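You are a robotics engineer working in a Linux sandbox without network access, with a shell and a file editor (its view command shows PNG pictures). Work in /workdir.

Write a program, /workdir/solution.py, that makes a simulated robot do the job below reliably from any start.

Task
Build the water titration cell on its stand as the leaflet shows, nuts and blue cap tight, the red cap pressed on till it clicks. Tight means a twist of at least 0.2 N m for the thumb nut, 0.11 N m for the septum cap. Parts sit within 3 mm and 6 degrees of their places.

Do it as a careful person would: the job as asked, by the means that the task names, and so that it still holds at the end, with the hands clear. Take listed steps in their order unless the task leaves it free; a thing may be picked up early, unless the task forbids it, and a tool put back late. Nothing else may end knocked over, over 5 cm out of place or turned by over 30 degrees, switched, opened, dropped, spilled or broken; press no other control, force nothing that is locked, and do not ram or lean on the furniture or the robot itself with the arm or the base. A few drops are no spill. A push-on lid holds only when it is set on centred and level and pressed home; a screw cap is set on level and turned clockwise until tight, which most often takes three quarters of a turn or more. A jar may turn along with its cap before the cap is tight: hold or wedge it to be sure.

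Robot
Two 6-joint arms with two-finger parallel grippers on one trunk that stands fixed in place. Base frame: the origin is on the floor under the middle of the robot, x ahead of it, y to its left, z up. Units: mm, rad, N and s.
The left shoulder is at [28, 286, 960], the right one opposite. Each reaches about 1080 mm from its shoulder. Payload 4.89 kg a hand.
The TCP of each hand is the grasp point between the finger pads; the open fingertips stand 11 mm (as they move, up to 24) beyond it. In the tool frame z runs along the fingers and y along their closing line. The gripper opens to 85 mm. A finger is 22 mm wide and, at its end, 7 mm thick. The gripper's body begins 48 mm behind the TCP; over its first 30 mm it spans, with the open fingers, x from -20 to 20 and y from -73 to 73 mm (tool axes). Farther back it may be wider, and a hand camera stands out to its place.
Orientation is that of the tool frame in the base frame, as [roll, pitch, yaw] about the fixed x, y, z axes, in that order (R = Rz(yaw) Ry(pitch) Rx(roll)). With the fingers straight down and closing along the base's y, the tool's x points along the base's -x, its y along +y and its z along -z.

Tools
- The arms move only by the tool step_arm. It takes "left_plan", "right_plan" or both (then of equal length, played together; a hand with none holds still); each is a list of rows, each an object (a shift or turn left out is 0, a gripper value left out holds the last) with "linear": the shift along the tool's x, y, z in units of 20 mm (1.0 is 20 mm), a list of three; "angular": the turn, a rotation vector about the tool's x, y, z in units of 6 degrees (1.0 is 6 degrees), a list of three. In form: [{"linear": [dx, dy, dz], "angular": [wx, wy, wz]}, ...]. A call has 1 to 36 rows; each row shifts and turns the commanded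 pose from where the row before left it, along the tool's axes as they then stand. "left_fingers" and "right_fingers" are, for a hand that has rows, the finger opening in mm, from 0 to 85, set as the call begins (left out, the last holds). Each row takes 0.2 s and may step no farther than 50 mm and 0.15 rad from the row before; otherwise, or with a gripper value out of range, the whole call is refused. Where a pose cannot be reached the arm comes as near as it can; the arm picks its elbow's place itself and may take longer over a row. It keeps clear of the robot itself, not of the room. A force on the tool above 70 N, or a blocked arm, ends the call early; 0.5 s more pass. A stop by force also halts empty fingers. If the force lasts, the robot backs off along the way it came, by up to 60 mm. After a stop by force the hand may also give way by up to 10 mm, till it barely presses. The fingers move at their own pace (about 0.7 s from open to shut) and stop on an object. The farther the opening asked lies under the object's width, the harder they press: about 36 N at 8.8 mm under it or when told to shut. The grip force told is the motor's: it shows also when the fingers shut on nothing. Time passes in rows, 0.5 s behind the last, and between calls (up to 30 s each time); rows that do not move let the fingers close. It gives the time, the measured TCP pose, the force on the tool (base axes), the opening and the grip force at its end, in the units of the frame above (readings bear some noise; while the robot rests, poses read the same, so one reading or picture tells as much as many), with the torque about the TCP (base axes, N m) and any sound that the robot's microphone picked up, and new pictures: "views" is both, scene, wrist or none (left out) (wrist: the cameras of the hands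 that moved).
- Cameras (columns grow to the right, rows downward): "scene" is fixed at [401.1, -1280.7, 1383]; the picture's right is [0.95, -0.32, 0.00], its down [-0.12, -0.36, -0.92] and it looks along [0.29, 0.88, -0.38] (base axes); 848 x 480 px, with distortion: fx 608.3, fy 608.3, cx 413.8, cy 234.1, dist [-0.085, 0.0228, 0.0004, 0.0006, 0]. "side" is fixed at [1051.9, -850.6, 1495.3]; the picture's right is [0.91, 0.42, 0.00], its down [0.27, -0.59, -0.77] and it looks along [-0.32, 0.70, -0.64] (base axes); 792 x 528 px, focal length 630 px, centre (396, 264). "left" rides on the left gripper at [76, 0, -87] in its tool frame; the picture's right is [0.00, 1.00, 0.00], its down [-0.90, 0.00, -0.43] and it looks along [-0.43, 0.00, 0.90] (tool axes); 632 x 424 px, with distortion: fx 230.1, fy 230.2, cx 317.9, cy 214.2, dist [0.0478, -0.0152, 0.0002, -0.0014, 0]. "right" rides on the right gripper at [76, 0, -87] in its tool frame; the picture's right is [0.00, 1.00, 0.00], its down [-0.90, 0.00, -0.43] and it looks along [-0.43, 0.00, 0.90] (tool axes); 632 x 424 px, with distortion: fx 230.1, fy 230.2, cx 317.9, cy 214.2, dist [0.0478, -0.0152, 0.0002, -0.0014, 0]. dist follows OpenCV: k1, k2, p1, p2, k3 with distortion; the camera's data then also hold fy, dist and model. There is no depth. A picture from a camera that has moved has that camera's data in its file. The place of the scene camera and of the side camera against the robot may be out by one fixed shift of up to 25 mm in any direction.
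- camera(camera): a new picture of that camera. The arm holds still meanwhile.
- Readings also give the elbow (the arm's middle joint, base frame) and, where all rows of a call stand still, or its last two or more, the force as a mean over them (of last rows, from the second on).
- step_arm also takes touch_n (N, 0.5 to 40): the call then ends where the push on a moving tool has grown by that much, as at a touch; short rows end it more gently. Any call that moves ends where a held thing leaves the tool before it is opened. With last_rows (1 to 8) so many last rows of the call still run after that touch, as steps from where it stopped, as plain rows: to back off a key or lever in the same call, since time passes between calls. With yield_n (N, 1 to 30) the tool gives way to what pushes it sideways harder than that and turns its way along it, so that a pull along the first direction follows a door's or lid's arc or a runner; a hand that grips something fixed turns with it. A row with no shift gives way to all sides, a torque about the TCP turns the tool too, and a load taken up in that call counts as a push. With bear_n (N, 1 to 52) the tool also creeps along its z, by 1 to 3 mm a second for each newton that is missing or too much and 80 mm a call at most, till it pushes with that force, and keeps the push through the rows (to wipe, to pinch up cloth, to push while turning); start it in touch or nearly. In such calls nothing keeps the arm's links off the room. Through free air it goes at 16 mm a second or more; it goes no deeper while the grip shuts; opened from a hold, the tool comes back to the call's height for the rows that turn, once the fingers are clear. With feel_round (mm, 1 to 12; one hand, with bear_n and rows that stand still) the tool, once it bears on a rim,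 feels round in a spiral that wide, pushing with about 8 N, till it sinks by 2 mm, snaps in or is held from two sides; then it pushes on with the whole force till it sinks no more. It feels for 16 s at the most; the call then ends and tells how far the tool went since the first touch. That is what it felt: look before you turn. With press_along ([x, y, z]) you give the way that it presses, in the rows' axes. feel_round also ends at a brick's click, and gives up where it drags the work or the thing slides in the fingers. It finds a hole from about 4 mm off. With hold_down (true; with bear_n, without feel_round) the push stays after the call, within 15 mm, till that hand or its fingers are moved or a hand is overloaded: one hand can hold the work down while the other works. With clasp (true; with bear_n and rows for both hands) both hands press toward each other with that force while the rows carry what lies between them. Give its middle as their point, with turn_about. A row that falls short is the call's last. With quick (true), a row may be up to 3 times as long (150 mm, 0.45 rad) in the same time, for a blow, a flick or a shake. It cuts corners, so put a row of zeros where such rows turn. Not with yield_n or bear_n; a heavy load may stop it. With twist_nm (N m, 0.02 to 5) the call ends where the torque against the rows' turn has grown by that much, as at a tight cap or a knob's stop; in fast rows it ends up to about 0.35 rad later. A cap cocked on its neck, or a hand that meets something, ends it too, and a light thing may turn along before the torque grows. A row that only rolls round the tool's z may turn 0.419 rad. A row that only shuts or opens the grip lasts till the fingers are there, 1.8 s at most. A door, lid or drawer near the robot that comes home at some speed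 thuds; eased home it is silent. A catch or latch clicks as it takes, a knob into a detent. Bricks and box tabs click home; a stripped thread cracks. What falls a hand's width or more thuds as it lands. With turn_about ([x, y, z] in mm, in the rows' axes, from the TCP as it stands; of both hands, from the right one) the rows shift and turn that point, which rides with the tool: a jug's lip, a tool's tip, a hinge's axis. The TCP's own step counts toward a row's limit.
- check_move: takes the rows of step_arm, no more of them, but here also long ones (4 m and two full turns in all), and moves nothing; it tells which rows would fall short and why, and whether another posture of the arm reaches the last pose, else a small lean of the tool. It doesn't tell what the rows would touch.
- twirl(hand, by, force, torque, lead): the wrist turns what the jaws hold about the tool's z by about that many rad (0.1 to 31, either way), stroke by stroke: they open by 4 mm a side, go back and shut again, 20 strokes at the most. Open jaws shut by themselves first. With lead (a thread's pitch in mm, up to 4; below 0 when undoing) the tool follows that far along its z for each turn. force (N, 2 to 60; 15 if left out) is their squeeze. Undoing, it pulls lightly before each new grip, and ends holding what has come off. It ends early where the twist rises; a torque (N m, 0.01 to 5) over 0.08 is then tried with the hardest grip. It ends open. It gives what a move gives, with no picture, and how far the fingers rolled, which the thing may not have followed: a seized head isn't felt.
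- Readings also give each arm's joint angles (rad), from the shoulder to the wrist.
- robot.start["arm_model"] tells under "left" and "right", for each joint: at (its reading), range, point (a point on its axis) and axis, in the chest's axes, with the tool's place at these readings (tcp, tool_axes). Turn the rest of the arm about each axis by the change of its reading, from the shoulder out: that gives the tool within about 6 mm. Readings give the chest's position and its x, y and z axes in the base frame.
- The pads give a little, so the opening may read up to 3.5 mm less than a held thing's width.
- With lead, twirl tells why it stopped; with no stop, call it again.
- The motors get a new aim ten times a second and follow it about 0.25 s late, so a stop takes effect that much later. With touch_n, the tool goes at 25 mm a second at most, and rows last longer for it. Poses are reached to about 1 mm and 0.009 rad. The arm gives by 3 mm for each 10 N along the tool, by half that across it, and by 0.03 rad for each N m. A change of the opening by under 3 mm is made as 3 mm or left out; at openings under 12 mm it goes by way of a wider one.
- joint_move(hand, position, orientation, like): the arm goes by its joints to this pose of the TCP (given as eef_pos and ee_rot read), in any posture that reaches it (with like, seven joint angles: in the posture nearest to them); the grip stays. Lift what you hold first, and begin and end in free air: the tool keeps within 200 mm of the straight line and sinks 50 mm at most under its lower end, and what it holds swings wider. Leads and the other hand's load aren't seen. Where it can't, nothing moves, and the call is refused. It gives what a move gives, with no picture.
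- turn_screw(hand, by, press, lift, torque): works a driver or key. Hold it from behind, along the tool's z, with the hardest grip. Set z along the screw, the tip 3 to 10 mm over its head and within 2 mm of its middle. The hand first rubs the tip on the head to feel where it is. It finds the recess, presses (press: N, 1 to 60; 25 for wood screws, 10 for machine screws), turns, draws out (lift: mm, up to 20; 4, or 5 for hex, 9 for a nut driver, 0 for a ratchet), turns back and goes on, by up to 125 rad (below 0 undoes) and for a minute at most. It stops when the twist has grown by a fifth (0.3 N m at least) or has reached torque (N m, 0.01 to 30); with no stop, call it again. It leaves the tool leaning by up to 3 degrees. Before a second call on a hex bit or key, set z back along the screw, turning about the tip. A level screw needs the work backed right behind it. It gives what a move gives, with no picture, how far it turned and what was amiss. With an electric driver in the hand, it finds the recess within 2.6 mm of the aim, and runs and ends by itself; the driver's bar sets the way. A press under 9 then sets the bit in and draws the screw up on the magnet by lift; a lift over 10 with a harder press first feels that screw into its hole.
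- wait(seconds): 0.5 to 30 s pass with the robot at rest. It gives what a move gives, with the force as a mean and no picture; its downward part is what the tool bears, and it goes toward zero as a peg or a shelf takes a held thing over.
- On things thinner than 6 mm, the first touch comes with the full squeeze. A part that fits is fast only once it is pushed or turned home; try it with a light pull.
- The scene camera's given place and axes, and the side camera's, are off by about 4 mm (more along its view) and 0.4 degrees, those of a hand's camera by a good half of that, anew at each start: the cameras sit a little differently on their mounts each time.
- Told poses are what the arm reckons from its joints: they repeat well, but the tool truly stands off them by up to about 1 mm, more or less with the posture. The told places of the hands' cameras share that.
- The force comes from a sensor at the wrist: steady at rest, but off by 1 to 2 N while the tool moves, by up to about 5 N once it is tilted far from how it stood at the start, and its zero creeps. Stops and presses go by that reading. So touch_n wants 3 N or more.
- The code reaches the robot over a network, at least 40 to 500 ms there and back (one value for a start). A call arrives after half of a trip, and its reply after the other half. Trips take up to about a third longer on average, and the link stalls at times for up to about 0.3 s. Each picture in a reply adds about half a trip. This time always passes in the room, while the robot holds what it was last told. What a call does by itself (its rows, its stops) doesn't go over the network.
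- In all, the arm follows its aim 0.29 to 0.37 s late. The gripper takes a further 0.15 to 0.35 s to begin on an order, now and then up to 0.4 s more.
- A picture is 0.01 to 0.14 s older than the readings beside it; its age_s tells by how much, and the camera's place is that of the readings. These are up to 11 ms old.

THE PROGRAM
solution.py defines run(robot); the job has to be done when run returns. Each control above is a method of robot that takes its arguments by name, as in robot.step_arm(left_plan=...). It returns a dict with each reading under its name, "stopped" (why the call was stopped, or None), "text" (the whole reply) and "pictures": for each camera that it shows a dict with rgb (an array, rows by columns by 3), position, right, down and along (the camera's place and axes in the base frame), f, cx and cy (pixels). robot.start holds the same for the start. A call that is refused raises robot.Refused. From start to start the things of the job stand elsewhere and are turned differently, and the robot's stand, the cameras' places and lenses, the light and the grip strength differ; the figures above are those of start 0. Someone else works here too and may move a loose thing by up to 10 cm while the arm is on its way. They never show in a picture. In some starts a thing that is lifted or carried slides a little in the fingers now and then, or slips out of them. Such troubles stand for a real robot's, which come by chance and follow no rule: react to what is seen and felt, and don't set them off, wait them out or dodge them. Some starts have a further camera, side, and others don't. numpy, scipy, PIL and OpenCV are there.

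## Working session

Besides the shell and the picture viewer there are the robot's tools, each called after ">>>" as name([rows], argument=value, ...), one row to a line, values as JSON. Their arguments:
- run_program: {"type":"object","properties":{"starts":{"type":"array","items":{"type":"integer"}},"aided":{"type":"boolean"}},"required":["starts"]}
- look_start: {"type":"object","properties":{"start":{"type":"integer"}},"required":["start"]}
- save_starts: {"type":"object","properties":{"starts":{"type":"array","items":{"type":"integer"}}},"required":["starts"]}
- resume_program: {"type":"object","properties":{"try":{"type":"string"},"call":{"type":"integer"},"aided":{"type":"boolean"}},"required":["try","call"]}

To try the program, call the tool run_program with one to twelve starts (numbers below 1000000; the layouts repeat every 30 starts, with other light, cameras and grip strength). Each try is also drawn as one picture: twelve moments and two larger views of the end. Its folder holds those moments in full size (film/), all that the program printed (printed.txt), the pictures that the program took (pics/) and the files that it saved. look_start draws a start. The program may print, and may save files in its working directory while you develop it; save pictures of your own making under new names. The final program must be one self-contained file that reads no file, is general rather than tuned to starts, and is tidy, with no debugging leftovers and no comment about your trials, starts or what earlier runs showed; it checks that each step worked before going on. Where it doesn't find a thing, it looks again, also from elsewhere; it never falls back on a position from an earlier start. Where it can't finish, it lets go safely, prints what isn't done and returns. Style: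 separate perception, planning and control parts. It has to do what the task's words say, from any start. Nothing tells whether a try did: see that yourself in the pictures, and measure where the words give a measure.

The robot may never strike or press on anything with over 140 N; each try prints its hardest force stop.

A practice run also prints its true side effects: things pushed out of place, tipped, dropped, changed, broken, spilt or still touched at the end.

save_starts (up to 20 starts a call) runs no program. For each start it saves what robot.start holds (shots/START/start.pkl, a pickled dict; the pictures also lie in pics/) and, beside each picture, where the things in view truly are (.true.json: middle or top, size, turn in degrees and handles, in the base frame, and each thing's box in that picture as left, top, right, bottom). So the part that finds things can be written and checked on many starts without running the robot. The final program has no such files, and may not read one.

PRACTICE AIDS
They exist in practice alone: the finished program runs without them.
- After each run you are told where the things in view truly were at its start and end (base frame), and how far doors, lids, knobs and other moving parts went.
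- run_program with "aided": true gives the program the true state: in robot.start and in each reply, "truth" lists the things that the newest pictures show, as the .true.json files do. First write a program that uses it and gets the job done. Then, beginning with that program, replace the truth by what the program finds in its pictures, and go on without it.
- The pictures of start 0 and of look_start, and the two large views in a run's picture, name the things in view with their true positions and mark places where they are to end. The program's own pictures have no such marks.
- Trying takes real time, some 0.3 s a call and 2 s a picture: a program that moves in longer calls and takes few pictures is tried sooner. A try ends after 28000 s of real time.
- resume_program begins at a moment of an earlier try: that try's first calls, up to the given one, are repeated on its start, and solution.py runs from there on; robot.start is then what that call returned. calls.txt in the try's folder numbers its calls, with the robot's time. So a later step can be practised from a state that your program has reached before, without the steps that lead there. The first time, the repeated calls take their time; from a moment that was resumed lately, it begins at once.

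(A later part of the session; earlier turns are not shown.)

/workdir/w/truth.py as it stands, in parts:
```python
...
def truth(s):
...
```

```bash
cd /workdir; ls; ls w w/src; cat w/build.sh; cat w/dev.py; cat w/src/00_head.py w/src/10_shape.py w/src/15_things.py
```

```text
__pycache__
pics
runs
shots
solution.py
start0
w
w:
a.png
b.png
build.sh
cam.py
dev.py
exp1.py
exp2.py
exp3.py
exp4.py
exp5.py
exp6.py
kin_test.py
lib0.py
scene0.png
scene1.png
scene2.png
scene3.png
scene4.png
side.py
src
stand_rough.pkl
t1.py
t2.py
t3.py
t4.py
t5.py
t6.py
truth.py

w/src:
00_head.py
10_shape.py
15_things.py
20_view.py
30_kin.py
40_arm.py
#!/bin/bash
# usage: build.sh experiment.py  -> solution.py with dev hooks
cd /workdir; cat w/src/*.py w/dev.py "$@" > solution.py; python3 -m py_compile solution.py


import pickle, time
np.set_printoptions(precision=2, suppress=True, linewidth=200)
LOG = open('log.txt', 'w')
SHOT = [0]
def log(*a): print(*a, file=LOG, flush=True)
def trace(arm, options):
    r = arm.reply; extra = [l for l in r['text'].split('\n') if not l.startswith(('left', 'right', 'chest', 'time_s', 'stopped', 'pictures'))]
    log(f"   {r['time_s']:.0f}s {arm.hand[0]}", arm.pose[:3, 3], 'off', arm.pose[:3, 3] - arm.aim[:3, 3], 'F', arm.force, 'T', arm.torque, 'w', arm.opening, arm.squeeze, options or '', (r['stopped'] or '')[:150], extra or '')
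def keep(arm, picture):
    SHOT[0] += 1
    p = dict(picture); p['png'] = cv2.imencode('.png', p.pop('rgb'))[1]
    with open('views.pkl', 'ab') as f: pickle.dump(dict(n=SHOT[0], hand=arm.hand, picture=p, tool=arm.pose, opening=arm.opening, mount=arm.mount.copy(), time=arm.reply['time_s'], truth=arm.reply.get('truth')), f)
    log('   shot', SHOT[0])
"""Builds the water titration cell on its stand, in the order of the leaflet.

The file has five parts: the shapes of the things, perception, planning, control, and the job itself.
Units are mm, rad, N and s; poses are 4 x 4 matrices in the base frame unless said otherwise.
"""
import itertools

import cv2
import numpy as np
from scipy.ndimage import maximum_filter
from scipy.spatial import ConvexHull
from scipy.spatial.distance import cdist
from scipy.spatial.transform import Rotation

HANDS = ('left', 'right')
BENCH = 740.0
UP = np.array([0.0, 0.0, 1.0])
DEG = np.pi / 180


def turn(axis, angle):
    return Rotation.from_rotvec(np.asarray(axis, float) * angle).as_matrix()


def rot_x(a):
    c, s = np.cos(a), np.sin(a)
    return np.array([[1, 0, 0], [0, c, -s], [0, s, c]])


def rot_y(a):
    c, s = np.cos(a), np.sin(a)
    return np.array([[c, 0, s], [0, 1, 0], [-s, 0, c]])


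def rot_z(a):
    c, s = np.cos(a), np.sin(a)
    return np.array([[c, -s, 0], [s, c, 0], [0, 0, 1]])


def pose(place=(0, 0, 0), axes=None):
    T = np.eye(4)
    T[:3, 3] = place
    if axes is not None:
        T[:3, :3] = axes
    return T


def inverse(T):
    return pose(-T[:3, :3].T @ T[:3, 3], T[:3, :3].T)


def apply(T, points):
    return np.asarray(points, float) @ T[:3, :3].T + T[:3, 3]


def shifted(T, by):
    return pose(T[:3, 3] + by, T[:3, :3])


def turned(T, axes, about):
    """T after the rotation `axes` about the point `about`."""
    return pose(about + axes @ (T[:3, 3] - about), axes @ T[:3, :3])


def unit(v):
    return v / np.maximum(np.linalg.norm(v, axis=-1, keepdims=True), 1e-9)


def heading(T):
    return np.arctan2(T[1, 0], T[0, 0])


def angle_between(a, b):
    return float(np.arccos(np.clip(unit(a) @ unit(b), -1, 1)))


def apart(A, B):
    """Level distance between two poses."""
    return float(np.linalg.norm(A[:2, 3] - B[:2, 3]))


def circle(n):
    a = np.arange(n) * 2 * np.pi / n
    return np.stack([np.cos(a), np.sin(a), 0 * a], 1)


# ======================================================================================================
# Shapes
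# ======================================================================================================

class Tube:
    """A cylinder along z, with a bore if `inner` is given. Clear tubes hide nothing."""

    def __init__(self, outer, low, high, inner=0.0, at=(0, 0), colour=None, clear=False, edges='tbis'):
        self.outer, self.low, self.high, self.inner = outer, low, high, inner
        self.at = np.array([at[0], at[1], 0.0])
        self.colour, self.clear, self.kinds = colour, clear, edges

    def edges(self, eye, spacing):
        """Points on the rims (t: top, b: bottom, i: of the bore) and sides (s), with their tangents."""
        for kind, z in (('t', self.high), ('b', self.low)):
            for radius in (self.outer, self.inner if 'i' in self.kinds else 0):
                if kind in self.kinds and radius:
                    ring = circle(int(np.clip(2 * np.pi * radius / spacing, 12, 72)))
                    yield self.at + ring * radius + UP * z, np.cross(UP, ring)
        to_eye = (eye - self.at)[:2]
        if 's' in self.kinds and np.linalg.norm(to_eye) > 1.05 * self.outer:
            length = self.high - self.low
            n = int(np.clip(length / spacing, 1, 16))
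            z = self.low + (np.arange(n) + 0.5) * length / n
            for sign in (-1, 1):
                a = np.arctan2(to_eye[1], to_eye[0]) + sign * np.arccos(self.outer / np.linalg.norm(to_eye))
                yield self.at + self.outer * np.array([np.cos(a), np.sin(a), 0]) + np.outer(z, UP), np.tile(UP, (n, 1))

    def hides(self, points, eye):
        p, d = points - self.at, eye - points
        with np.errstate(divide='ignore', invalid='ignore'):
            a, b = (self.low + 0.1 - p[:, 2]) / d[:, 2], (self.high - 0.1 - p[:, 2]) / d[:, 2]
            first, last = np.maximum(np.minimum(a, b), 0), np.minimum(np.maximum(a, b), 1)
            nearest = np.clip(-(p[:, :2] * d[:, :2]).sum(1) / ((d[:, :2] ** 2).sum(1) + 1e-9), first, last)
            r_first, r_last, r_nearest = (np.linalg.norm(p[:, :2] + t[:, None] * d[:, :2], axis=1)
                                          for t in (first, last, nearest))
            bore = self.inner + 0.1 if self.inner else -1
            return (first < last) & (r_nearest < self.outer - 0.1) & (np.maximum(r_first, r_last) > bore)

    def surface(self, spacing, margin=0.0):
        """Points on the wall and both ends, `margin` away from the rims."""
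        heights = np.linspace(self.low + margin, self.high - margin, int((self.high - self.low) / spacing) + 2)
        radii = np.linspace(self.inner + margin, self.outer - margin, int((self.outer - self.inner) / spacing) + 2)
        rings = [(self.outer, z) for z in heights] + [(r, z) for r in radii for z in (self.low, self.high)]
        return np.vstack([self.at + circle(int(2 * np.pi * r / spacing) + 4) * r + UP * z for r, z in rings])


class Slab:
    """A convex outline (anticlockwise) drawn out along z."""

    def __init__(self, outline, low, high, colour=None, edges='t'):
        self.corners = np.column_stack([outline, np.zeros(len(outline))])
        self.sides = np.roll(self.corners, -1, 0) - self.corners
        self.normals = unit(np.cross(self.sides, UP))
        self.low, self.high, self.colour, self.clear, self.kinds = low, high, colour, False, edges

    @classmethod
    def box(cls, x0, x1, y0, y1, low, high, **options):
        return cls([(x0, y0), (x1, y0), (x1, y1), (x0, y1)], low, high, **options)

    def rim(self, spacing):
        lengths = np.linalg.norm(self.sides, axis=1)
        ends = np.cumsum(lengths)
        along = np.arange(spacing / 2, ends[-1], spacing)
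        side = np.searchsorted(ends, along)
        tangents = unit(self.sides)[side]
        return self.corners[side] + tangents * (along - (ends - lengths)[side])[:, None], tangents

    def edges(self, eye, spacing):
        points, tangents = self.rim(2 * spacing)
        for kind, z in (('t', self.high), ('b', self.low)):
            if kind in self.kinds:
                yield points + UP * z, tangents

    def hides(self, points, eye):
        normals = np.vstack([self.normals, UP, -UP])
        limits = np.r_[(self.normals * self.corners).sum(1), self.high, -self.low] - 0.1
        room, rate = limits - points @ normals.T, (eye - points) @ normals.T + 1e-9
        first = np.where(rate < 0, room / rate, 0).max(1)
        last = np.where(rate > 0, room / rate, 1).min(1)
        return np.maximum(first, 0) < np.minimum(last, 1)

    def surface(self, spacing, margin=0.0):
        rim = self.rim(spacing)[0]
        wall = [rim + UP * z for z in np.linspace(self.low + margin, self.high - margin,
                                                  int((self.high - self.low) / spacing) + 2)]
        lo, hi = self.corners.min(0), self.corners.max(0)
        grid = np.array(list(itertools.product(np.arange(lo[0], hi[0], spacing), np.arange(lo[1], hi[1], spacing),
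                                               [self.high])))
        inside = (grid @ self.normals.T < (self.normals * self.corners).sum(1) - margin).all(1)
        return np.vstack(wall + [grid[inside], self.corners + UP * self.high])


class Shape:
    """Tubes and slabs in one frame, whose origin is the middle of the underside."""

    def __init__(self, *pieces, spacing=3.0):
        self.pieces = pieces
        self.cloud = np.vstack([piece.surface(spacing) for piece in pieces])
        self.height = self.cloud[:, 2].max()
        self.radius = np.linalg.norm(self.cloud[:, :2], axis=1).max()
        self.middle = UP * self.height / 2

    def hides(self, points, eye):
        hidden = np.zeros(len(points), bool)
        for piece in self.pieces:
            if not piece.clear:
                hidden |= piece.hides(points, eye)
        return hidden

    def edges(self, eye, spacing):
        points, tangents = map(np.vstack, zip(*(e for piece in self.pieces for e in piece.edges(eye, spacing))))
        seen = ~self.hides(points, eye)
        return points[seen], tangents[seen]


def rounded_outline(*discs):
    points = np.vstack([circle(48)[:, :2] * radius + (x, y) for x, y, radius in discs])
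    return points[ConvexHull(points).vertices]


# The stand's frame has x from the left post to the right one and y to the back; the cover's is the same.
POSTS = [(-72.0, 30.0), (72.0, 30.0)]
PORTS = {'generator': (-20.5, 20.5), 'bush': (20.5, 20.5), 'septum': (-20.5, -20.5), 'stopper': (20.5, -20.5)}

SHAPES = {
    'stand': Shape(Slab.box(-95, 95, -70, 70, 0, 25), Slab.box(-113, 113, -55, 55, 0, 8, edges=''),
                   Tube(36, 25, 38, 30, colour='black'),
                   *[Tube(7, 25, 110, at=at, edges='ts') for at in POSTS],
                   *[Tube(3.5, 110, 134.5, at=at, edges='ts') for at in POSTS], spacing=4),
    'cover': Shape(Slab(rounded_outline((0, 0, 56), *[(x, y, 14.5) for x, y in POSTS]), 0, 10, colour='white'),
                   *[Tube(outer, 10, 23.5, inner, at=PORTS[port], edges='ti') for port, outer, inner in
                     (('generator', 15.5, 11), ('bush', 12, 8), ('septum', 8.7, 5.3), ('stopper', 10, 6.4))],
                   *[Tube(4.4, 9.9, 10, at=at, edges='t', clear=True) for at in POSTS], spacing=4),
}


def finger_tip(opening):
    """How far the fingertips stand beyond the TCP."""
    return float(np.interp(opening, [0, 12, 25, 40, 60, 72, 85], [24.2, 24.6, 24.0, 22.7, 19.2, 15.8, 10.9]))


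def hand_boxes(opening):
    """The hand as boxes in the tool frame: their poses and half sizes. The two pads come first."""
    y, z = opening / 2, finger_tip(opening)
    crank = np.interp(opening, [10, 40, 85], [60, 63, 66]), np.interp(opening, [10, 40, 85], [-65, -72, -87])
    links = [((y + 3.75, z - 33.75), (y + 3.75, z - 3.75), 3.75, 11), ((y + 10.5, z - 42), (y + 10.5, z - 9.5), 3.5, 8),
             ((y + 8, z - 45), (y + 26, z - 51), 6, 13.5), ((y + 7.7, z - 44.5), (13, -78), 6.5, 20),
             ((y + 26, z - 51), crank, 6, 13.5)]
    boxes = []
    for a, b, thick, wide in links:
        for side in (1, -1):
            a3, b3 = np.array([0, side * a[0], a[1]]), np.array([0, side * b[0], b[1]])
            along = b3 - a3
            boxes.append((pose((a3 + b3) / 2, rot_x(np.arctan2(-along[1], along[2]))),
                          (wide, thick, np.linalg.norm(along) / 2 + thick)))
    for x, z, half in ((0, -56, (20, 28, 8)), (0, -83, (20, 56, 20)), (0, -150, (38, 38, 50)), (-44, -102, (12, 18, 20)),
                       (85, -101, (18, 22, 17)), (53, -118, (17, 10, 13))):
        boxes.append((pose((x, 0, z)), half))
    return np.array([T for T, _ in boxes]), np.array([half for _, half in boxes], float)


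CUBE = np.array(list(itertools.product((-1, 1), repeat=3)))


def hand_corners(opening):
    return np.array([apply(T, CUBE * half) for T, half in zip(*hand_boxes(opening))])
```

```bash
cd /workdir; cat w/src/20_view.py
```

```text
# ======================================================================================================
# Perception
# ======================================================================================================

class View:
    """One picture. `mount` is the correction of the camera's told pose, shared by all its pictures."""

    def __init__(self, picture, mount=None, masked=None):
        self.told = pose(picture['position'], np.column_stack([picture[k] for k in ('right', 'down', 'along')]))
        self.mount = np.eye(4) if mount is None else mount
        self.focal = np.array([picture['f'], picture.get('fy', picture['f'])])
        self.centre = np.array([picture['cx'], picture['cy']])
        self.dist = np.array(picture.get('dist', np.zeros(5)), float)
        raw = picture['rgb'].astype(np.float32)
        grain = 1.5 * np.median(np.abs(raw - cv2.blur(raw, (3, 3))))
        self.rgb = cv2.GaussianBlur(raw, (0, 0), 0.7 + 0.08 * min(grain, 6))
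        self.floor = 1.5 + 0.25 * grain
        self.slant = slant_field(self.rgb, self.floor)
        self.free = np.zeros(raw.shape[:2], np.uint8)
        self.free[4:-4, 4:-4] = 1
        for corners in masked or ():
            outline = cv2.convexHull(np.round(self.project(corners)).astype(np.int32))
            cv2.fillConvexPoly(self.free, outline, 0)
            cv2.polylines(self.free, [outline], True, 0, 3)

    @property
    def frame(self):
        return self.told @ self.mount

    @property
    def eye(self):
        return self.frame[:3, 3]

    def project(self, points):
        frame = self.frame
        p = (points - frame[:3, 3]) @ frame[:3, :3]
        depth = np.maximum(p[..., 2], 1e-2)
        x, y = np.clip(p[..., 0] / depth, -4, 4), np.clip(p[..., 1] / depth, -4, 4)
        k1, k2, p1, p2, k3 = self.dist
        r2 = np.minimum(x * x + y * y, 3.0)
        gain = 1 + r2 * (k1 + r2 * (k2 + r2 * k3))
        return np.stack([x * gain + 2 * p1 * x * y + p2 * (r2 + 2 * x * x),
                         y * gain + p1 * (r2 + 2 * y * y) + 2 * p2 * x * y], -1) * self.focal + self.centre

    @staticmethod
    def read(image, pixels, how=cv2.INTER_LINEAR):
        grid = pixels.astype(np.float32).reshape(len(pixels), -1, 2)
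        return cv2.remap(image, grid, None, how).reshape(pixels.shape[:-1] + image.shape[2:])

    def shows(self, pixels):
        return self.read(self.free, pixels, cv2.INTER_NEAREST) > 0

    def edges(self, shape, T, others=(), spacing=3.0):
        """The edges of a shape at T that face this camera: their points and their normals in the picture."""
        eye = self.eye
        step = spacing * np.linalg.norm(eye - T[:3, 3]) / self.focal[0]
        points, tangents = shape.edges(apply(inverse(T), eye), step)
        points, tangents = apply(T, points), tangents @ T[:3, :3].T
        seen = self.unhidden(points, others)
        points, tangents = points[seen], tangents[seen]
        along = unit(self.project(points + 0.1 * tangents) - self.project(points))
        return points, np.column_stack([-along[:, 1], along[:, 0]])

    def unhidden(self, points, others):
        seen = np.ones(len(points), bool)
        for shape, T in others:
            back = inverse(T)
            seen &= ~shape.hides(apply(back, points), apply(back, self.eye))
        return seen

    def agreement(self, pixels, normals):
        """1 where the picture has an edge with this normal, 0 where it has none, -1 where one crosses."""
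        slant = self.read(self.slant, pixels)
        nx, ny = normals[..., 0], normals[..., 1]
        return slant[..., 0] * (nx * nx - ny * ny) + slant[..., 1] * 2 * nx * ny

    def nearest_edges(self, pixels, normals, reach):
        """How far along each normal the likeliest edge lies (px), and how clear it is (0 to 1)."""
        steps = np.arange(-reach - 1, reach + 1.01, 0.5)
        line = pixels[:, None] + normals[:, None] * steps[:, None]
        colours = self.read(self.rgb, line, cv2.INTER_CUBIC)
        slope = np.linalg.norm(colours[:, 2:] - colours[:, :-2], axis=2)
        before, here, after, steps = slope[:, :-2], slope[:, 1:-1], slope[:, 2:], steps[2:-2]
        fits = np.maximum(self.agreement(line[:, 2:-2], normals[:, None]), 0) * self.shows(line[:, 2:-2])
        merit = (here > before) * (here >= after) * fits * np.sqrt(here) * np.exp(-(steps / reach) ** 2)
        best = np.arange(len(pixels)), merit.argmax(1)
        a, b, c = before[best], here[best], after[best]
        offset = steps[best[1]] + 0.25 * np.clip((a - c) / (a - 2 * b + c - 1e-6), -2, 2)
        return offset, (merit[best] > 0) * fits[best] * np.minimum(b / (6 * self.floor), 1)


def slant_field(rgb, floor):
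    """The direction of the colour gradient as a doubled angle, fading where it is weaker than `floor`."""
    gx, gy = (cv2.Sobel(rgb, cv2.CV_32F, *order, scale=0.125) for order in ((1, 0), (0, 1)))
    xx, yy, xy = (gx * gx).sum(2), (gy * gy).sum(2), (gx * gy).sum(2)
    return np.dstack([xx - yy, 2 * xy]) / (xx + yy + np.float32(3 * floor ** 2))[..., None]


def edge_match(shape, T, views, shifts=None, others=()):
    """Mean agreement of the pictures with a shape's edges, at T or at each of several shifts from it."""
    moves = np.zeros((1, 3)) if shifts is None else shifts
    total, count = np.zeros(len(moves)), np.zeros(len(moves))
    for view in views:
        points, normals = view.edges(shape, T, others)
        if len(points):
            pixels = view.project(points + moves[:, None])
            shown = view.shows(pixels)
            total += (view.agreement(pixels, normals) * shown).sum(1)
            count += shown.sum(1)
    match = total / (count + 8)
    return match[0] if shifts is None else match


ON_BENCH = (5, 5, 0, 0, 0, 0)
FLAT = (5, 5, 0, 0, 0, 0.1)
FREE = (4, 4, 4, 0.1, 0.1, 0.1)
MOUNT_DOUBT = np.array([2.5, 2.5, 2.5, 0.005, 0.005, 0.005])


def twist(step):
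    return pose(step[:3], Rotation.from_rotvec(step[3:]).as_matrix())


def untwist(T):
    return np.r_[T[:3, 3], Rotation.from_matrix(T[:3, :3]).as_rotvec()]


def edge_equations(view, shape, T, reach, others):
    """Each edge point, the gradient of its picture position along its normal, its offset and its weight."""
    points, normals = view.edges(shape, T, others)
    pixels = view.project(points)
    shown = view.shows(pixels) if len(points) else np.zeros(0, bool)
    if not shown.any():
        return None
    points, normals, pixels = points[shown], normals[shown], pixels[shown]
    offset, weight = view.nearest_edges(pixels, normals, reach)
    gradient = ((view.project(points[:, None] + 0.1 * np.eye(3)) - pixels[:, None]) * normals[:, None]).sum(2) / 0.1
    return points, gradient, offset, weight


def fit(items, views, reaches=(5, 3, 2, 1.5), others=(), mount=None, axes=np.eye(3)):
    """Moves shapes till their edges lie on those in the pictures, and returns their poses.

    An item is a shape, a first pose and the doubt about its shifts and turns along `axes` (0: fixed).
    If a camera's mount is given, it is corrected along with them.
    """
    poses = [T for _, T, _ in items]
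    doubt = np.concatenate([d for _, _, d in items] + [MOUNT_DOUBT * (mount is not None)]).astype(float)
    moved = np.zeros(len(doubt))
    for reach in reaches:
        rows, offsets, weights = [], [], []
        for k, (shape, _, _) in enumerate(items):
            middle = apply(poses[k], shape.middle)
            for view in views:
                found = edge_equations(view, shape, poses[k], reach, others)
                if found is None:
                    continue
                points, gradient, offset, weight = found
                block = np.zeros((len(points), len(doubt)))
                block[:, 6 * k:6 * k + 6] = np.hstack([gradient @ axes, np.cross(points - middle, gradient) @ axes])
                if view.mount is mount:
                    own = view.frame[:3, :3]
                    block[:, -6:] = -np.hstack([gradient @ own, np.cross(points - view.eye, gradient) @ own])
                rows.append(block * doubt), offsets.append(offset), weights.append(weight)
        if not rows:
            break
        rows, offsets, weights = np.vstack(rows), np.concatenate(offsets), np.concatenate(weights)
        if mount is not None:
            moved[-6:] = untwist(mount) / MOUNT_DOUBT
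        step = np.zeros(len(doubt))
        for _ in range(6):
            weighted = rows * (weights / (1 + ((offsets - rows @ step) / (0.3 * reach)) ** 2) ** 2)[:, None]
            step = np.linalg.solve(weighted.T @ rows + np.eye(len(doubt)), weighted.T @ offsets - moved)
        moved += step
        step = (step * doubt).reshape(-1, 6)
        for k, (shape, _, _) in enumerate(items):
            spin = Rotation.from_rotvec(axes @ step[k, 3:]).as_matrix()
            poses[k] = shifted(turned(poses[k], spin, apply(poses[k], shape.middle)), axes @ step[k, :3])
        if mount is not None:
            mount[:] = mount @ twist(step[-1])
    return poses


def refine(shape, T, views, doubt, **options):
    return fit([(shape, T, doubt)], views, **options)[0]


class Chart:
    """A level grid over the bench, on which pictures are laid out as if seen from straight above."""

    def __init__(self, low, high, cell):
        self.cell = cell
        self.xy = np.dstack(np.meshgrid(np.arange(low[0], high[0], cell), np.arange(low[1], high[1], cell)))

    def lay(self, view, height):
        """The picture on the level `height` above the bench, and where it shows that level."""
        pixels = view.project(np.dstack([self.xy, np.full(self.xy.shape[:2], BENCH + height)]))
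        return view.read(view.rgb, pixels), view.shows(pixels)

    def circles(self, views, radii, height):
        """How well circles of these radii round each grid point agree with the pictures."""
        n = int(max(radii) / self.cell) + 2
        x, y = np.meshgrid(*[np.arange(-n, n + 1) * self.cell] * 2)
        r = np.hypot(x, y) + 1e-6
        band = sum(np.maximum(1 - np.abs(r - radius) / self.cell, 0) for radius in radii)
        band = (band / band.sum()).astype(np.float32)
        slant, count = 0, 0
        for view in views:
            rgb, shown = self.lay(view, height)
            shown = cv2.erode(shown.astype(np.float32), None)
            slant, count = slant + slant_field(rgb, view.floor) * shown[..., None], count + shown
        total = sum(cv2.filter2D(slant[..., k], -1, (band * part / r ** 2).astype(np.float32))
                    for k, part in enumerate((x * x - y * y, 2 * x * y)))
        return total / (cv2.filter2D(count, -1, band) + 0.5)

    def peaks(self, score, count, spread, least=0.0):
        top = (score == maximum_filter(score, int(spread / self.cell) * 2 + 1)) & (score > least)
        return self.xy[top][np.argsort(-score[top])[:count]]


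def level_shifts(reach, step):
    line = np.arange(-reach, reach + step / 2, step)
    return np.array(list(itertools.product(line, line, [0.0])))


def best_of(shape, poses, views, shifts, others=()):
    """The best match among these poses, each tried at all the shifts."""
    matches = np.array([edge_match(shape, T, views, shifts, others) for T in poses])
    k, j = np.unravel_index(matches.argmax(), matches.shape)
    return matches[k, j], shifted(poses[k], shifts[j])
```

```bash
cd /workdir; cat w/src/30_kin.py w/src/40_arm.py w/exp6.py
```

```text
# ======================================================================================================
# Planning
# ======================================================================================================

SIDE = {'left': 1, 'right': -1}
UPPER_ARM, FOREARM, WRIST_SIDE, WRIST_OUT, TOOL = 425.0, 392.0, 134.0, 100.0, 242.0
STRETCH = 812.0
WRIST_RANGE = 2.95
DOWN = np.diag([-1.0, 1.0, -1.0])


def shoulder(hand):
    return np.array([60.0, 420.0 * SIDE[hand], 960.0])


def flange(hand):
    return np.array([[-1, 0, 0], [0, 0, -SIDE[hand]], [0, -SIDE[hand], 0]])


def arm_plane(hand, T):
    """The arm's swing, the wrist's pitch and bend, and how far out and up the forearm has to reach."""
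    wrist = T[:3, 3] - TOOL * T[:3, 2] - shoulder(hand)
    swing = np.arctan2(wrist[1], wrist[0]) + SIDE[hand] * np.arcsin(WRIST_SIDE / max(np.hypot(*wrist[:2]), 200))
    along, wrist = T[:3, 2] @ rot_z(swing), wrist @ rot_z(swing)
    pitch, bend = np.arctan2(-along[0], -along[2]), np.arccos(np.clip(-SIDE[hand] * along[1], -1, 1))
    return swing, pitch, bend, wrist[0] - WRIST_OUT * np.cos(pitch), wrist[2] + WRIST_OUT * np.sin(pitch)


def joints(hand, T, slack=0.0):
    """Swing, shoulder, elbow, pitch, bend and roll for a tool pose, or None if it is out of easy reach."""
    swing, pitch, bend, out, up = arm_plane(hand, T)
    span = np.hypot(out, up)
    rest = (rot_z(swing) @ rot_y(pitch) @ rot_x(SIDE[hand] * bend)).T @ T[:3, :3] @ flange(hand).T
    roll = np.arctan2(rest[0, 2], rest[0, 0])
    easy = (span < STRETCH + slack and out > 230 - 20 * slack and abs(roll) < WRIST_RANGE + 0.03 * slack
            and abs(bend - np.pi / 2) < 1.15 + 0.03 * slack and -1.75 - 0.03 * slack < pitch < 1.2 + 0.03 * slack)
    if not easy:
        return None
    elbow = np.arccos(min((span ** 2 - UPPER_ARM ** 2 - FOREARM ** 2) / (2 * UPPER_ARM * FOREARM), 1))
    lift = np.arctan2(out, up) - np.arctan2(FOREARM * np.sin(elbow), UPPER_ARM + FOREARM * np.cos(elbow))
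    return np.array([swing, lift, elbow, pitch, bend, roll])


def skeleton(hand, q):
    """The elbow, the forearm's end and the two wrist joints."""
    swing, lift, elbow, pitch = q[:4]
    a = np.array([UPPER_ARM * np.sin(lift), 0, UPPER_ARM * np.cos(lift)])
    b = a + (FOREARM * np.sin(lift + elbow), 0, FOREARM * np.cos(lift + elbow))
    c = b - (0, SIDE[hand] * WRIST_SIDE, 0)
    d = c + (WRIST_OUT * np.cos(pitch), 0, -WRIST_OUT * np.sin(pitch))
    return shoulder(hand) + np.array([a, b, c, d]) @ rot_z(swing).T


def tool_pose(hand, q):
    axes = rot_z(q[0]) @ rot_y(q[3]) @ rot_x(SIDE[hand] * q[4]) @ rot_y(q[5]) @ flange(hand)
    return pose(skeleton(hand, q)[3] + TOOL * axes[:, 2], axes)


def arm_balls(hand, T):
    """Centres of balls, 62 mm in radius, that cover the forearm and the wrist."""
    q = joints(hand, T, slack=8)
    if q is None:
        return T[None, :3, 3] - TOOL * T[:3, 2]
    bones = skeleton(hand, q)
    return np.vstack([np.linspace(a, b, n) for a, b, n in zip(bones, bones[1:], (8, 3, 3))])


def within_reach(hand, T):
    """T, drawn back toward the shoulder as far as the arm needs."""
    for _ in range(3):
        swing, _, _, out, up = arm_plane(hand, T)
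        over = out - np.sqrt(max((STRETCH - 1) ** 2 - up ** 2, 0))
        T = shifted(T, -rot_z(swing)[:, 0] * max(over, 0))
    return T


def between(A, B, step, angle):
    """Poses on the straight way from A (left out) to B."""
    spin = Rotation.from_matrix(B[:3, :3] @ A[:3, :3].T).as_rotvec()
    n = max(1, int(np.ceil(max(np.linalg.norm(B[:3, 3] - A[:3, 3]) / step, np.linalg.norm(spin) / angle))))
    return [pose(A[:3, 3] + (B[:3, 3] - A[:3, 3]) * k / n, Rotation.from_rotvec(spin * k / n).as_matrix() @ A[:3, :3])
            for k in range(1, n + 1)]


def by_joints(hand, A, B):
    """Poses on the way from A (left out) to B on which all joints turn evenly, or None."""
    a, b = joints(hand, A, slack=4), joints(hand, B, slack=4)
    if a is None or b is None:
        return None
    fine = [tool_pose(hand, q) for q in np.linspace(a, b, 9)]
    longest = max(max(np.linalg.norm(s[:3]) / 42, np.linalg.norm(s[3:]) / 0.13)
                  for s in (untwist(inverse(P) @ Q) for P, Q in zip(fine, fine[1:])))
    return [tool_pose(hand, q) for q in np.linspace(a, b, int(8 * longest) + 2)[1:-1]] + [B]


class Room:
    """What a hand must keep clear of: the bench, and a cloud of points for each thing."""

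    def __init__(self, clouds):
        self.clouds = [(cloud, cloud.min(0), cloud.max(0)) for cloud in clouds]

    def gaps(self, T, opening, within=30.0):
        """The hand's distance from each thing, as far as it is under `within`."""
        frames, halves = hand_boxes(opening)
        frames = T @ frames
        spans = np.einsum('kij,kj->ki', np.abs(frames[:, :3, :3]), halves) + within
        lows, highs = frames[:, :3, 3] - spans, frames[:, :3, 3] + spans
        gaps = np.full(len(self.clouds) + 1, within)
        for k, (cloud, low, high) in enumerate(self.clouds):
            for j in np.flatnonzero(((lows < high) & (highs > low)).all(1)):
                beyond = np.abs((cloud - frames[j, :3, 3]) @ frames[j, :3, :3]) - halves[j]
                outside = np.maximum(beyond, 0)
                gaps[k] = min(gaps[k], np.sqrt(np.einsum('ij,ij->i', outside, outside).min()))
        return gaps

    def gap_of_points(self, points, radius, within=30.0):
        """The distance of balls round these points from the things."""
        gap = within
        for cloud, low, high in self.clouds:
            near = points[((points > low - radius - gap) & (points < high + radius + gap)).all(1)]
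            if len(near):
                gap = min(gap, cdist(near, cloud).min() - radius)
        return gap

    def arm_gap(self, hand, T):
        balls = arm_balls(hand, T)
        return min(self.gap_of_points(balls, 62), balls[:, 2].min() - 62 - BENCH)

    def gap(self, hand, T, opening, load=None):
        """The least distance of arm, hand and load (points in the tool frame) from the things."""
        gap = min(self.gaps(T, opening).min(), self.arm_gap(hand, T))
        return gap if load is None else min(gap, self.gap_of_points(apply(T, load), 2))


def lowest(T, opening, load=None):
    """The height above the bench of the lowest point of hand and load."""
    points = hand_corners(opening).reshape(-1, 3)
    return apply(T, points if load is None else np.vstack([points, load]))[:, 2].min() - BENCH


def route(room, hand, start, goal, opening, load=None):
    """Poses that lead up from `start`, over everything and down to `goal`, or None."""
    near = apart(start, goal) < 110 and np.linalg.norm(untwist(inverse(start) @ goal)[3:]) < 0.5
    ends = [min(room.gap(hand, T, opening, load) - 1.5, 12) for T in (start, goal)]
    heights = [lowest(T, opening, load) for T in (start, goal)]

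    def rise(T, by):
        return [within_reach(hand, P) for P in between(T, shifted(T, UP * by), 20, 1)] if by > 1 else []

    def clear(poses, margin):
        return all(room.gap(hand, T, opening, load) >= margin for T in poses)

    for level in ([min(heights), max(heights)] if near else []) + list(range(125, 400, 30)):
        up, down = ([T] + rise(T, level - height) for T, height in zip((start, goal), heights))
        across = by_joints(hand, up[-1], down[-1])
        if across is None or min(lowest(T, opening, load) for T in across) < level - (3 if near else 20):
            continue
        dense = [T for A, B in zip([up[-1]] + across, across) for T in between(A, B, 22, 0.1)]
        if clear(dense, min(ends) if level < 125 else 12) and clear(up[1:], ends[0]) and clear(down[1:], ends[1]):
            return up[2:-1:2] + up[1:][-1:] + across + down[-3:0:-2] + down[:1] * (len(down) > 1)
    return None


CAMERA = pose((76, 0, -87), np.array([[0, -0.9028, -0.4301], [1, 0, 0], [0, -0.4301, 0.9028]]))


def leaning(yaw, tilt):
    """Tool axes with level jaws: the fingers point down, and by `tilt` toward `yaw`, away from the camera."""
    return rot_z(yaw) @ rot_y(-tilt) @ DOWN


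def bearing(hand, point):
    """The direction in which the arm reaches out to a point."""
    return arm_plane(hand, pose(point, DOWN))[0]


def resting(hand):
    return tool_pose(hand, joints(hand, pose((500, 430 * SIDE[hand], 1090), DOWN)))


# ======================================================================================================
# Control
# ======================================================================================================

class Trouble(Exception):
    """A step did not go as planned."""


class Arm:
    """One arm with its gripper and camera. `aim` follows the pose that the robot was last told."""

    def __init__(self, robot, hand):
        self.robot, self.hand = robot, hand
        self.mount = np.eye(4)
        self.take(robot.start)
        self.aim = self.pose

    def take(self, reply):
        self.reply = reply
        self.pose = pose(reply[self.hand + '_eef_pos'],
                         Rotation.from_euler('xyz', reply[self.hand + '_ee_rot']).as_matrix())
        self.opening = reply[self.hand + '_grip_width']
        self.squeeze = reply[self.hand + '_grip_force']
        self.force = np.array(reply.get(self.hand + '_mean force', reply[self.hand + '_wrist_force']), float)
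        self.torque = np.array(reply[self.hand + '_torque'], float)

    def play(self, poses, still=0, fingers=None, **options):
        """Runs through the poses, one row each; returns why it was stopped, or None."""
        poses = list(poses)
        poses += [poses[-1] if poses else self.aim] * still
        if fingers is not None:
            options[self.hand + '_fingers'] = float(np.clip(fingers, 0, 85))
        for first in range(0, len(poses), 36):
            part = poses[first:first + 36]
            steps = [untwist(inverse(A) @ B) for A, B in zip([self.aim] + part, part)]
            rows = [{'linear': (s[:3] / 20).tolist(), 'angular': (s[3:] / (6 * DEG)).tolist()} for s in steps]
            self.take(self.robot.step_arm(**{self.hand + '_plan': rows}, **options))
            self.aim = part[-1]
            trace(self, options)
            if self.reply['stopped']:
                self.aim = self.pose
                return self.reply['stopped']
        return None

    def line(self, goal, step=40.0, **options):
        return self.play(between(self.aim, goal, step, 0.13), **options)

    def follow(self, poses, **options):
        """A move through free air, after which the arm is where it aims."""
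        poses = [T for A, B in zip([self.aim] + poses, poses) for T in between(A, B, 48, 0.145)]
        stopped = self.play(poses, **options)
        off = untwist(inverse(self.aim) @ self.pose)
        self.aim = self.pose
        if stopped or np.linalg.norm(off[:3]) > 12:
            raise Trouble(f'the {self.hand} arm did not get through: {stopped or "it fell short"}')

    def jaws(self, opening):
        self.play([], still=4, fingers=opening)

    def look(self, blocked=True):
        picture = self.robot.camera(camera=self.hand)['pictures'][self.hand]
        corners = apply(self.pose, hand_corners(self.opening)[:12] * (1, 1, 1))
        view = View(picture, self.mount, corners if blocked else None)
        view.tool, view.opening = self.pose, self.opening
        keep(self, picture)
        return view


def rough_stand(views):
    chart = Chart((300, -900), (1150, 600), 2.5); best = []
    for view in views:
        for xy in chart.peaks(chart.circles([view], (36, 30), 38), 4, 30):
            m, T = best_of(SHAPES['stand'], [pose((*xy, BENCH), rot_z(a * DEG)) for a in range(-170, -10, 4)], [view], level_shifts(2, 2))
            T = refine(SHAPES['stand'], T, [view], FLAT); best.append((edge_match(SHAPES['stand'], T, [view]), T))
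    return max(best, key=lambda b: b[0])


def run(robot):
    arms = {h: Arm(robot, h) for h in HANDS}
    m, S = rough_stand([View(robot.start['pictures'][c]) for c in ('scene', 'side') if c in robot.start['pictures']])
    log('stand', m, S[:3, 3], heading(S) / DEG)
    room = Room([apply(S, SHAPES['stand'].cloud), apply(S, Slab.box(-400, 400, 230, 400, 0, 270).surface(15))])
    spots = [(-400, -170, 0), (-370, 10, 25), (-150, 0, -25), (-140, -180, 0), (110, -180, 0), (120, 0, 25), (340, 10, -25), (360, -170, 0)]
    busy = None
    for x, y, dy in spots:
        eye = apply(S, (x, y, 305)); opts = []
        for h in HANDS:
            R = leaning(heading(S) + np.pi / 2 + dy * DEG, 0)
            want = pose(eye - R @ CAMERA[:3, 3], R); T = within_reach(h, want)
            opts.append((apart(T, want) + 0.1 * np.linalg.norm(eye - shoulder(h)) + 1e4 * (joints(h, T) is None), h, T))
        _, h, T = min(opts, key=lambda o: o[0])
        if busy != h:
            o = arms['left' if h == 'right' else 'right']; o.follow(by_joints(o.hand, o.aim, resting(o.hand))); busy = h
        a = arms[h]; way = route(room, h, a.aim, T, 85)
        log(h, _, len(way or []))
        a.follow(way, still=1); a.look()
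```

```bash
cd /workdir; sed -i 's/def __init__(self, picture, mount=None, masked=None):/def __init__(self, picture, mount=None, masked=()):/; s/for corners in masked or ():/for corners in masked:/' w/src/20_view.py; sed -i 's/corners if blocked else None/corners if blocked else ()/' w/src/40_arm.py; w/build.sh w/exp6.py; cat w/truth.py; python3 -c "
import sys; sys.path.insert(0,'w')
from truth import truth
for t in truth(0): print(t)
"
```

```text
import json,glob,numpy as np
def truth(s):
    out={}
    for c in ('scene','side','left','right'):
        try: t=json.load(open(f'/workdir/shots/{s}/pics/000_{c}.true.json'))
        except Exception: continue
        for th in t['things']:
            k=(th['name'],tuple(th['centre']))
            out[k]=th
    return list(out.values())
{'name': 'titration cell', 'centre': [769.0, 54.0, 780.0], 'size': [108.0, 108.0, 81.0], 'yaw': 117.0, 'tilt': 0, 'foot_top_z': [740.0, 821.0], 'box': [514, 242, 603, 304]}
{'name': 'cell stirrer', 'centre': [814.0, -247.0, 745.0], 'size': [25.0, 9.0, 9.0], 'yaw': -116.0, 'tilt': 0, 'foot_top_z': [740.0, 749.0], 'box': [369, 268, 381, 275]}
{'name': 'seal ring', 'centre': [1048.0, 291.0, 744.0], 'size': [110.0, 110.0, 8.0], 'yaw': 91.0, 'tilt': 0, 'foot_top_z': [740.0, 748.0], 'box': [569, 333, 611, 362]}
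{'name': 'cell cover', 'centre': [736.0, 237.0, 752.0], 'size': [172.0, 112.0, 24.0], 'yaw': 3.0, 'tilt': 0, 'foot_top_z': [740.0, 764.0], 'box': [600, 212, 644, 279]}
{'name': 'septum', 'centre': [865.0, -424.0, 771.0], 'size': [17.0, 17.0, 14.0], 'yaw': -105.0, 'tilt': 0, 'foot_top_z': [764.0, 778.0], 'box': [286, 295, 295, 304]}
{'name': 'electrode bush', 'centre': [687.0, -181.0, 752.0], 'size': [22.0, 22.0, 24.0], 'yaw': -177.0, 'tilt': 0, 'foot_top_z': [740.0, 764.0], 'box': [413, 213, 428, 227]}
{'name': 'bored stopper', 'centre': [793.0, -457.0, 751.0], 'size': [19.0, 19.0, 22.0], 'yaw': 2.0, 'tilt': 0, 'foot_top_z': [740.0, 762.0], 'box': [268, 259, 279, 272]}
{'name': 'indicator electrode', 'centre': [917.0, -414.0, 794.0], 'size': [14.0, 14.0, 101.0], 'yaw': -105.0, 'tilt': 0, 'foot_top_z': [744.0, 845.0], 'box': [289, 314, 298, 351]}
{'name': 'drain tube', 'centre': [904.0, -459.0, 788.0], 'size': [12.0, 12.0, 88.0], 'yaw': -105.0, 'tilt': 2, 'foot_top_z': [744.0, 832.0], 'box': [267, 311, 277, 339]}
{'name': 'generator electrode', 'centre': [702.0, -257.0, 783.0], 'size': [28.0, 28.0, 86.0], 'yaw': 89.0, 'tilt': 0, 'foot_top_z': [740.0, 826.0], 'box': [370, 219, 397, 255]}
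{'name': 'drying tube', 'centre': [997.0, -81.0, 775.0], 'size': [22.0, 22.0, 70.0], 'yaw': -42.0, 'tilt': 0, 'foot_top_z': [740.0, 810.0]}
{'name': 'thumb nut', 'centre': [876.0, -236.0, 747.0], 'size': [26.0, 26.0, 15.0], 'yaw': 155.0, 'tilt': 0, 'foot_top_z': [740.0, 755.0], 'box': [371, 289, 384, 301]}
{'name': 'thumb nut', 'centre': [773.0, -177.0, 747.0], 'size': [26.0, 26.0, 15.0], 'yaw': 141.0, 'tilt': 0, 'foot_top_z': [740.0, 755.0]}
{'name': 'septum cap', 'centre': [989.0, -218.0, 750.0], 'size': [28.0, 28.0, 20.0], 'yaw': -38.0, 'tilt': 0, 'foot_top_z': [740.0, 759.0], 'box': [374, 324, 388, 339]}
{'name': 'drying tube cap', 'centre': [712.0, -110.0, 746.0], 'size': [23.0, 23.0, 13.0], 'yaw': 175.0, 'tilt': 0, 'foot_top_z': [740.0, 753.0], 'box': [446, 223, 462, 237]}
{'name': 'electrode holder', 'centre': [899.0, -386.0, 755.0], 'size': [184.0, 96.0, 30.0], 'yaw': -105.0, 'tilt': 0, 'foot_top_z': [740.0, 770.0], 'box': [263, 276, 357, 333]}
```

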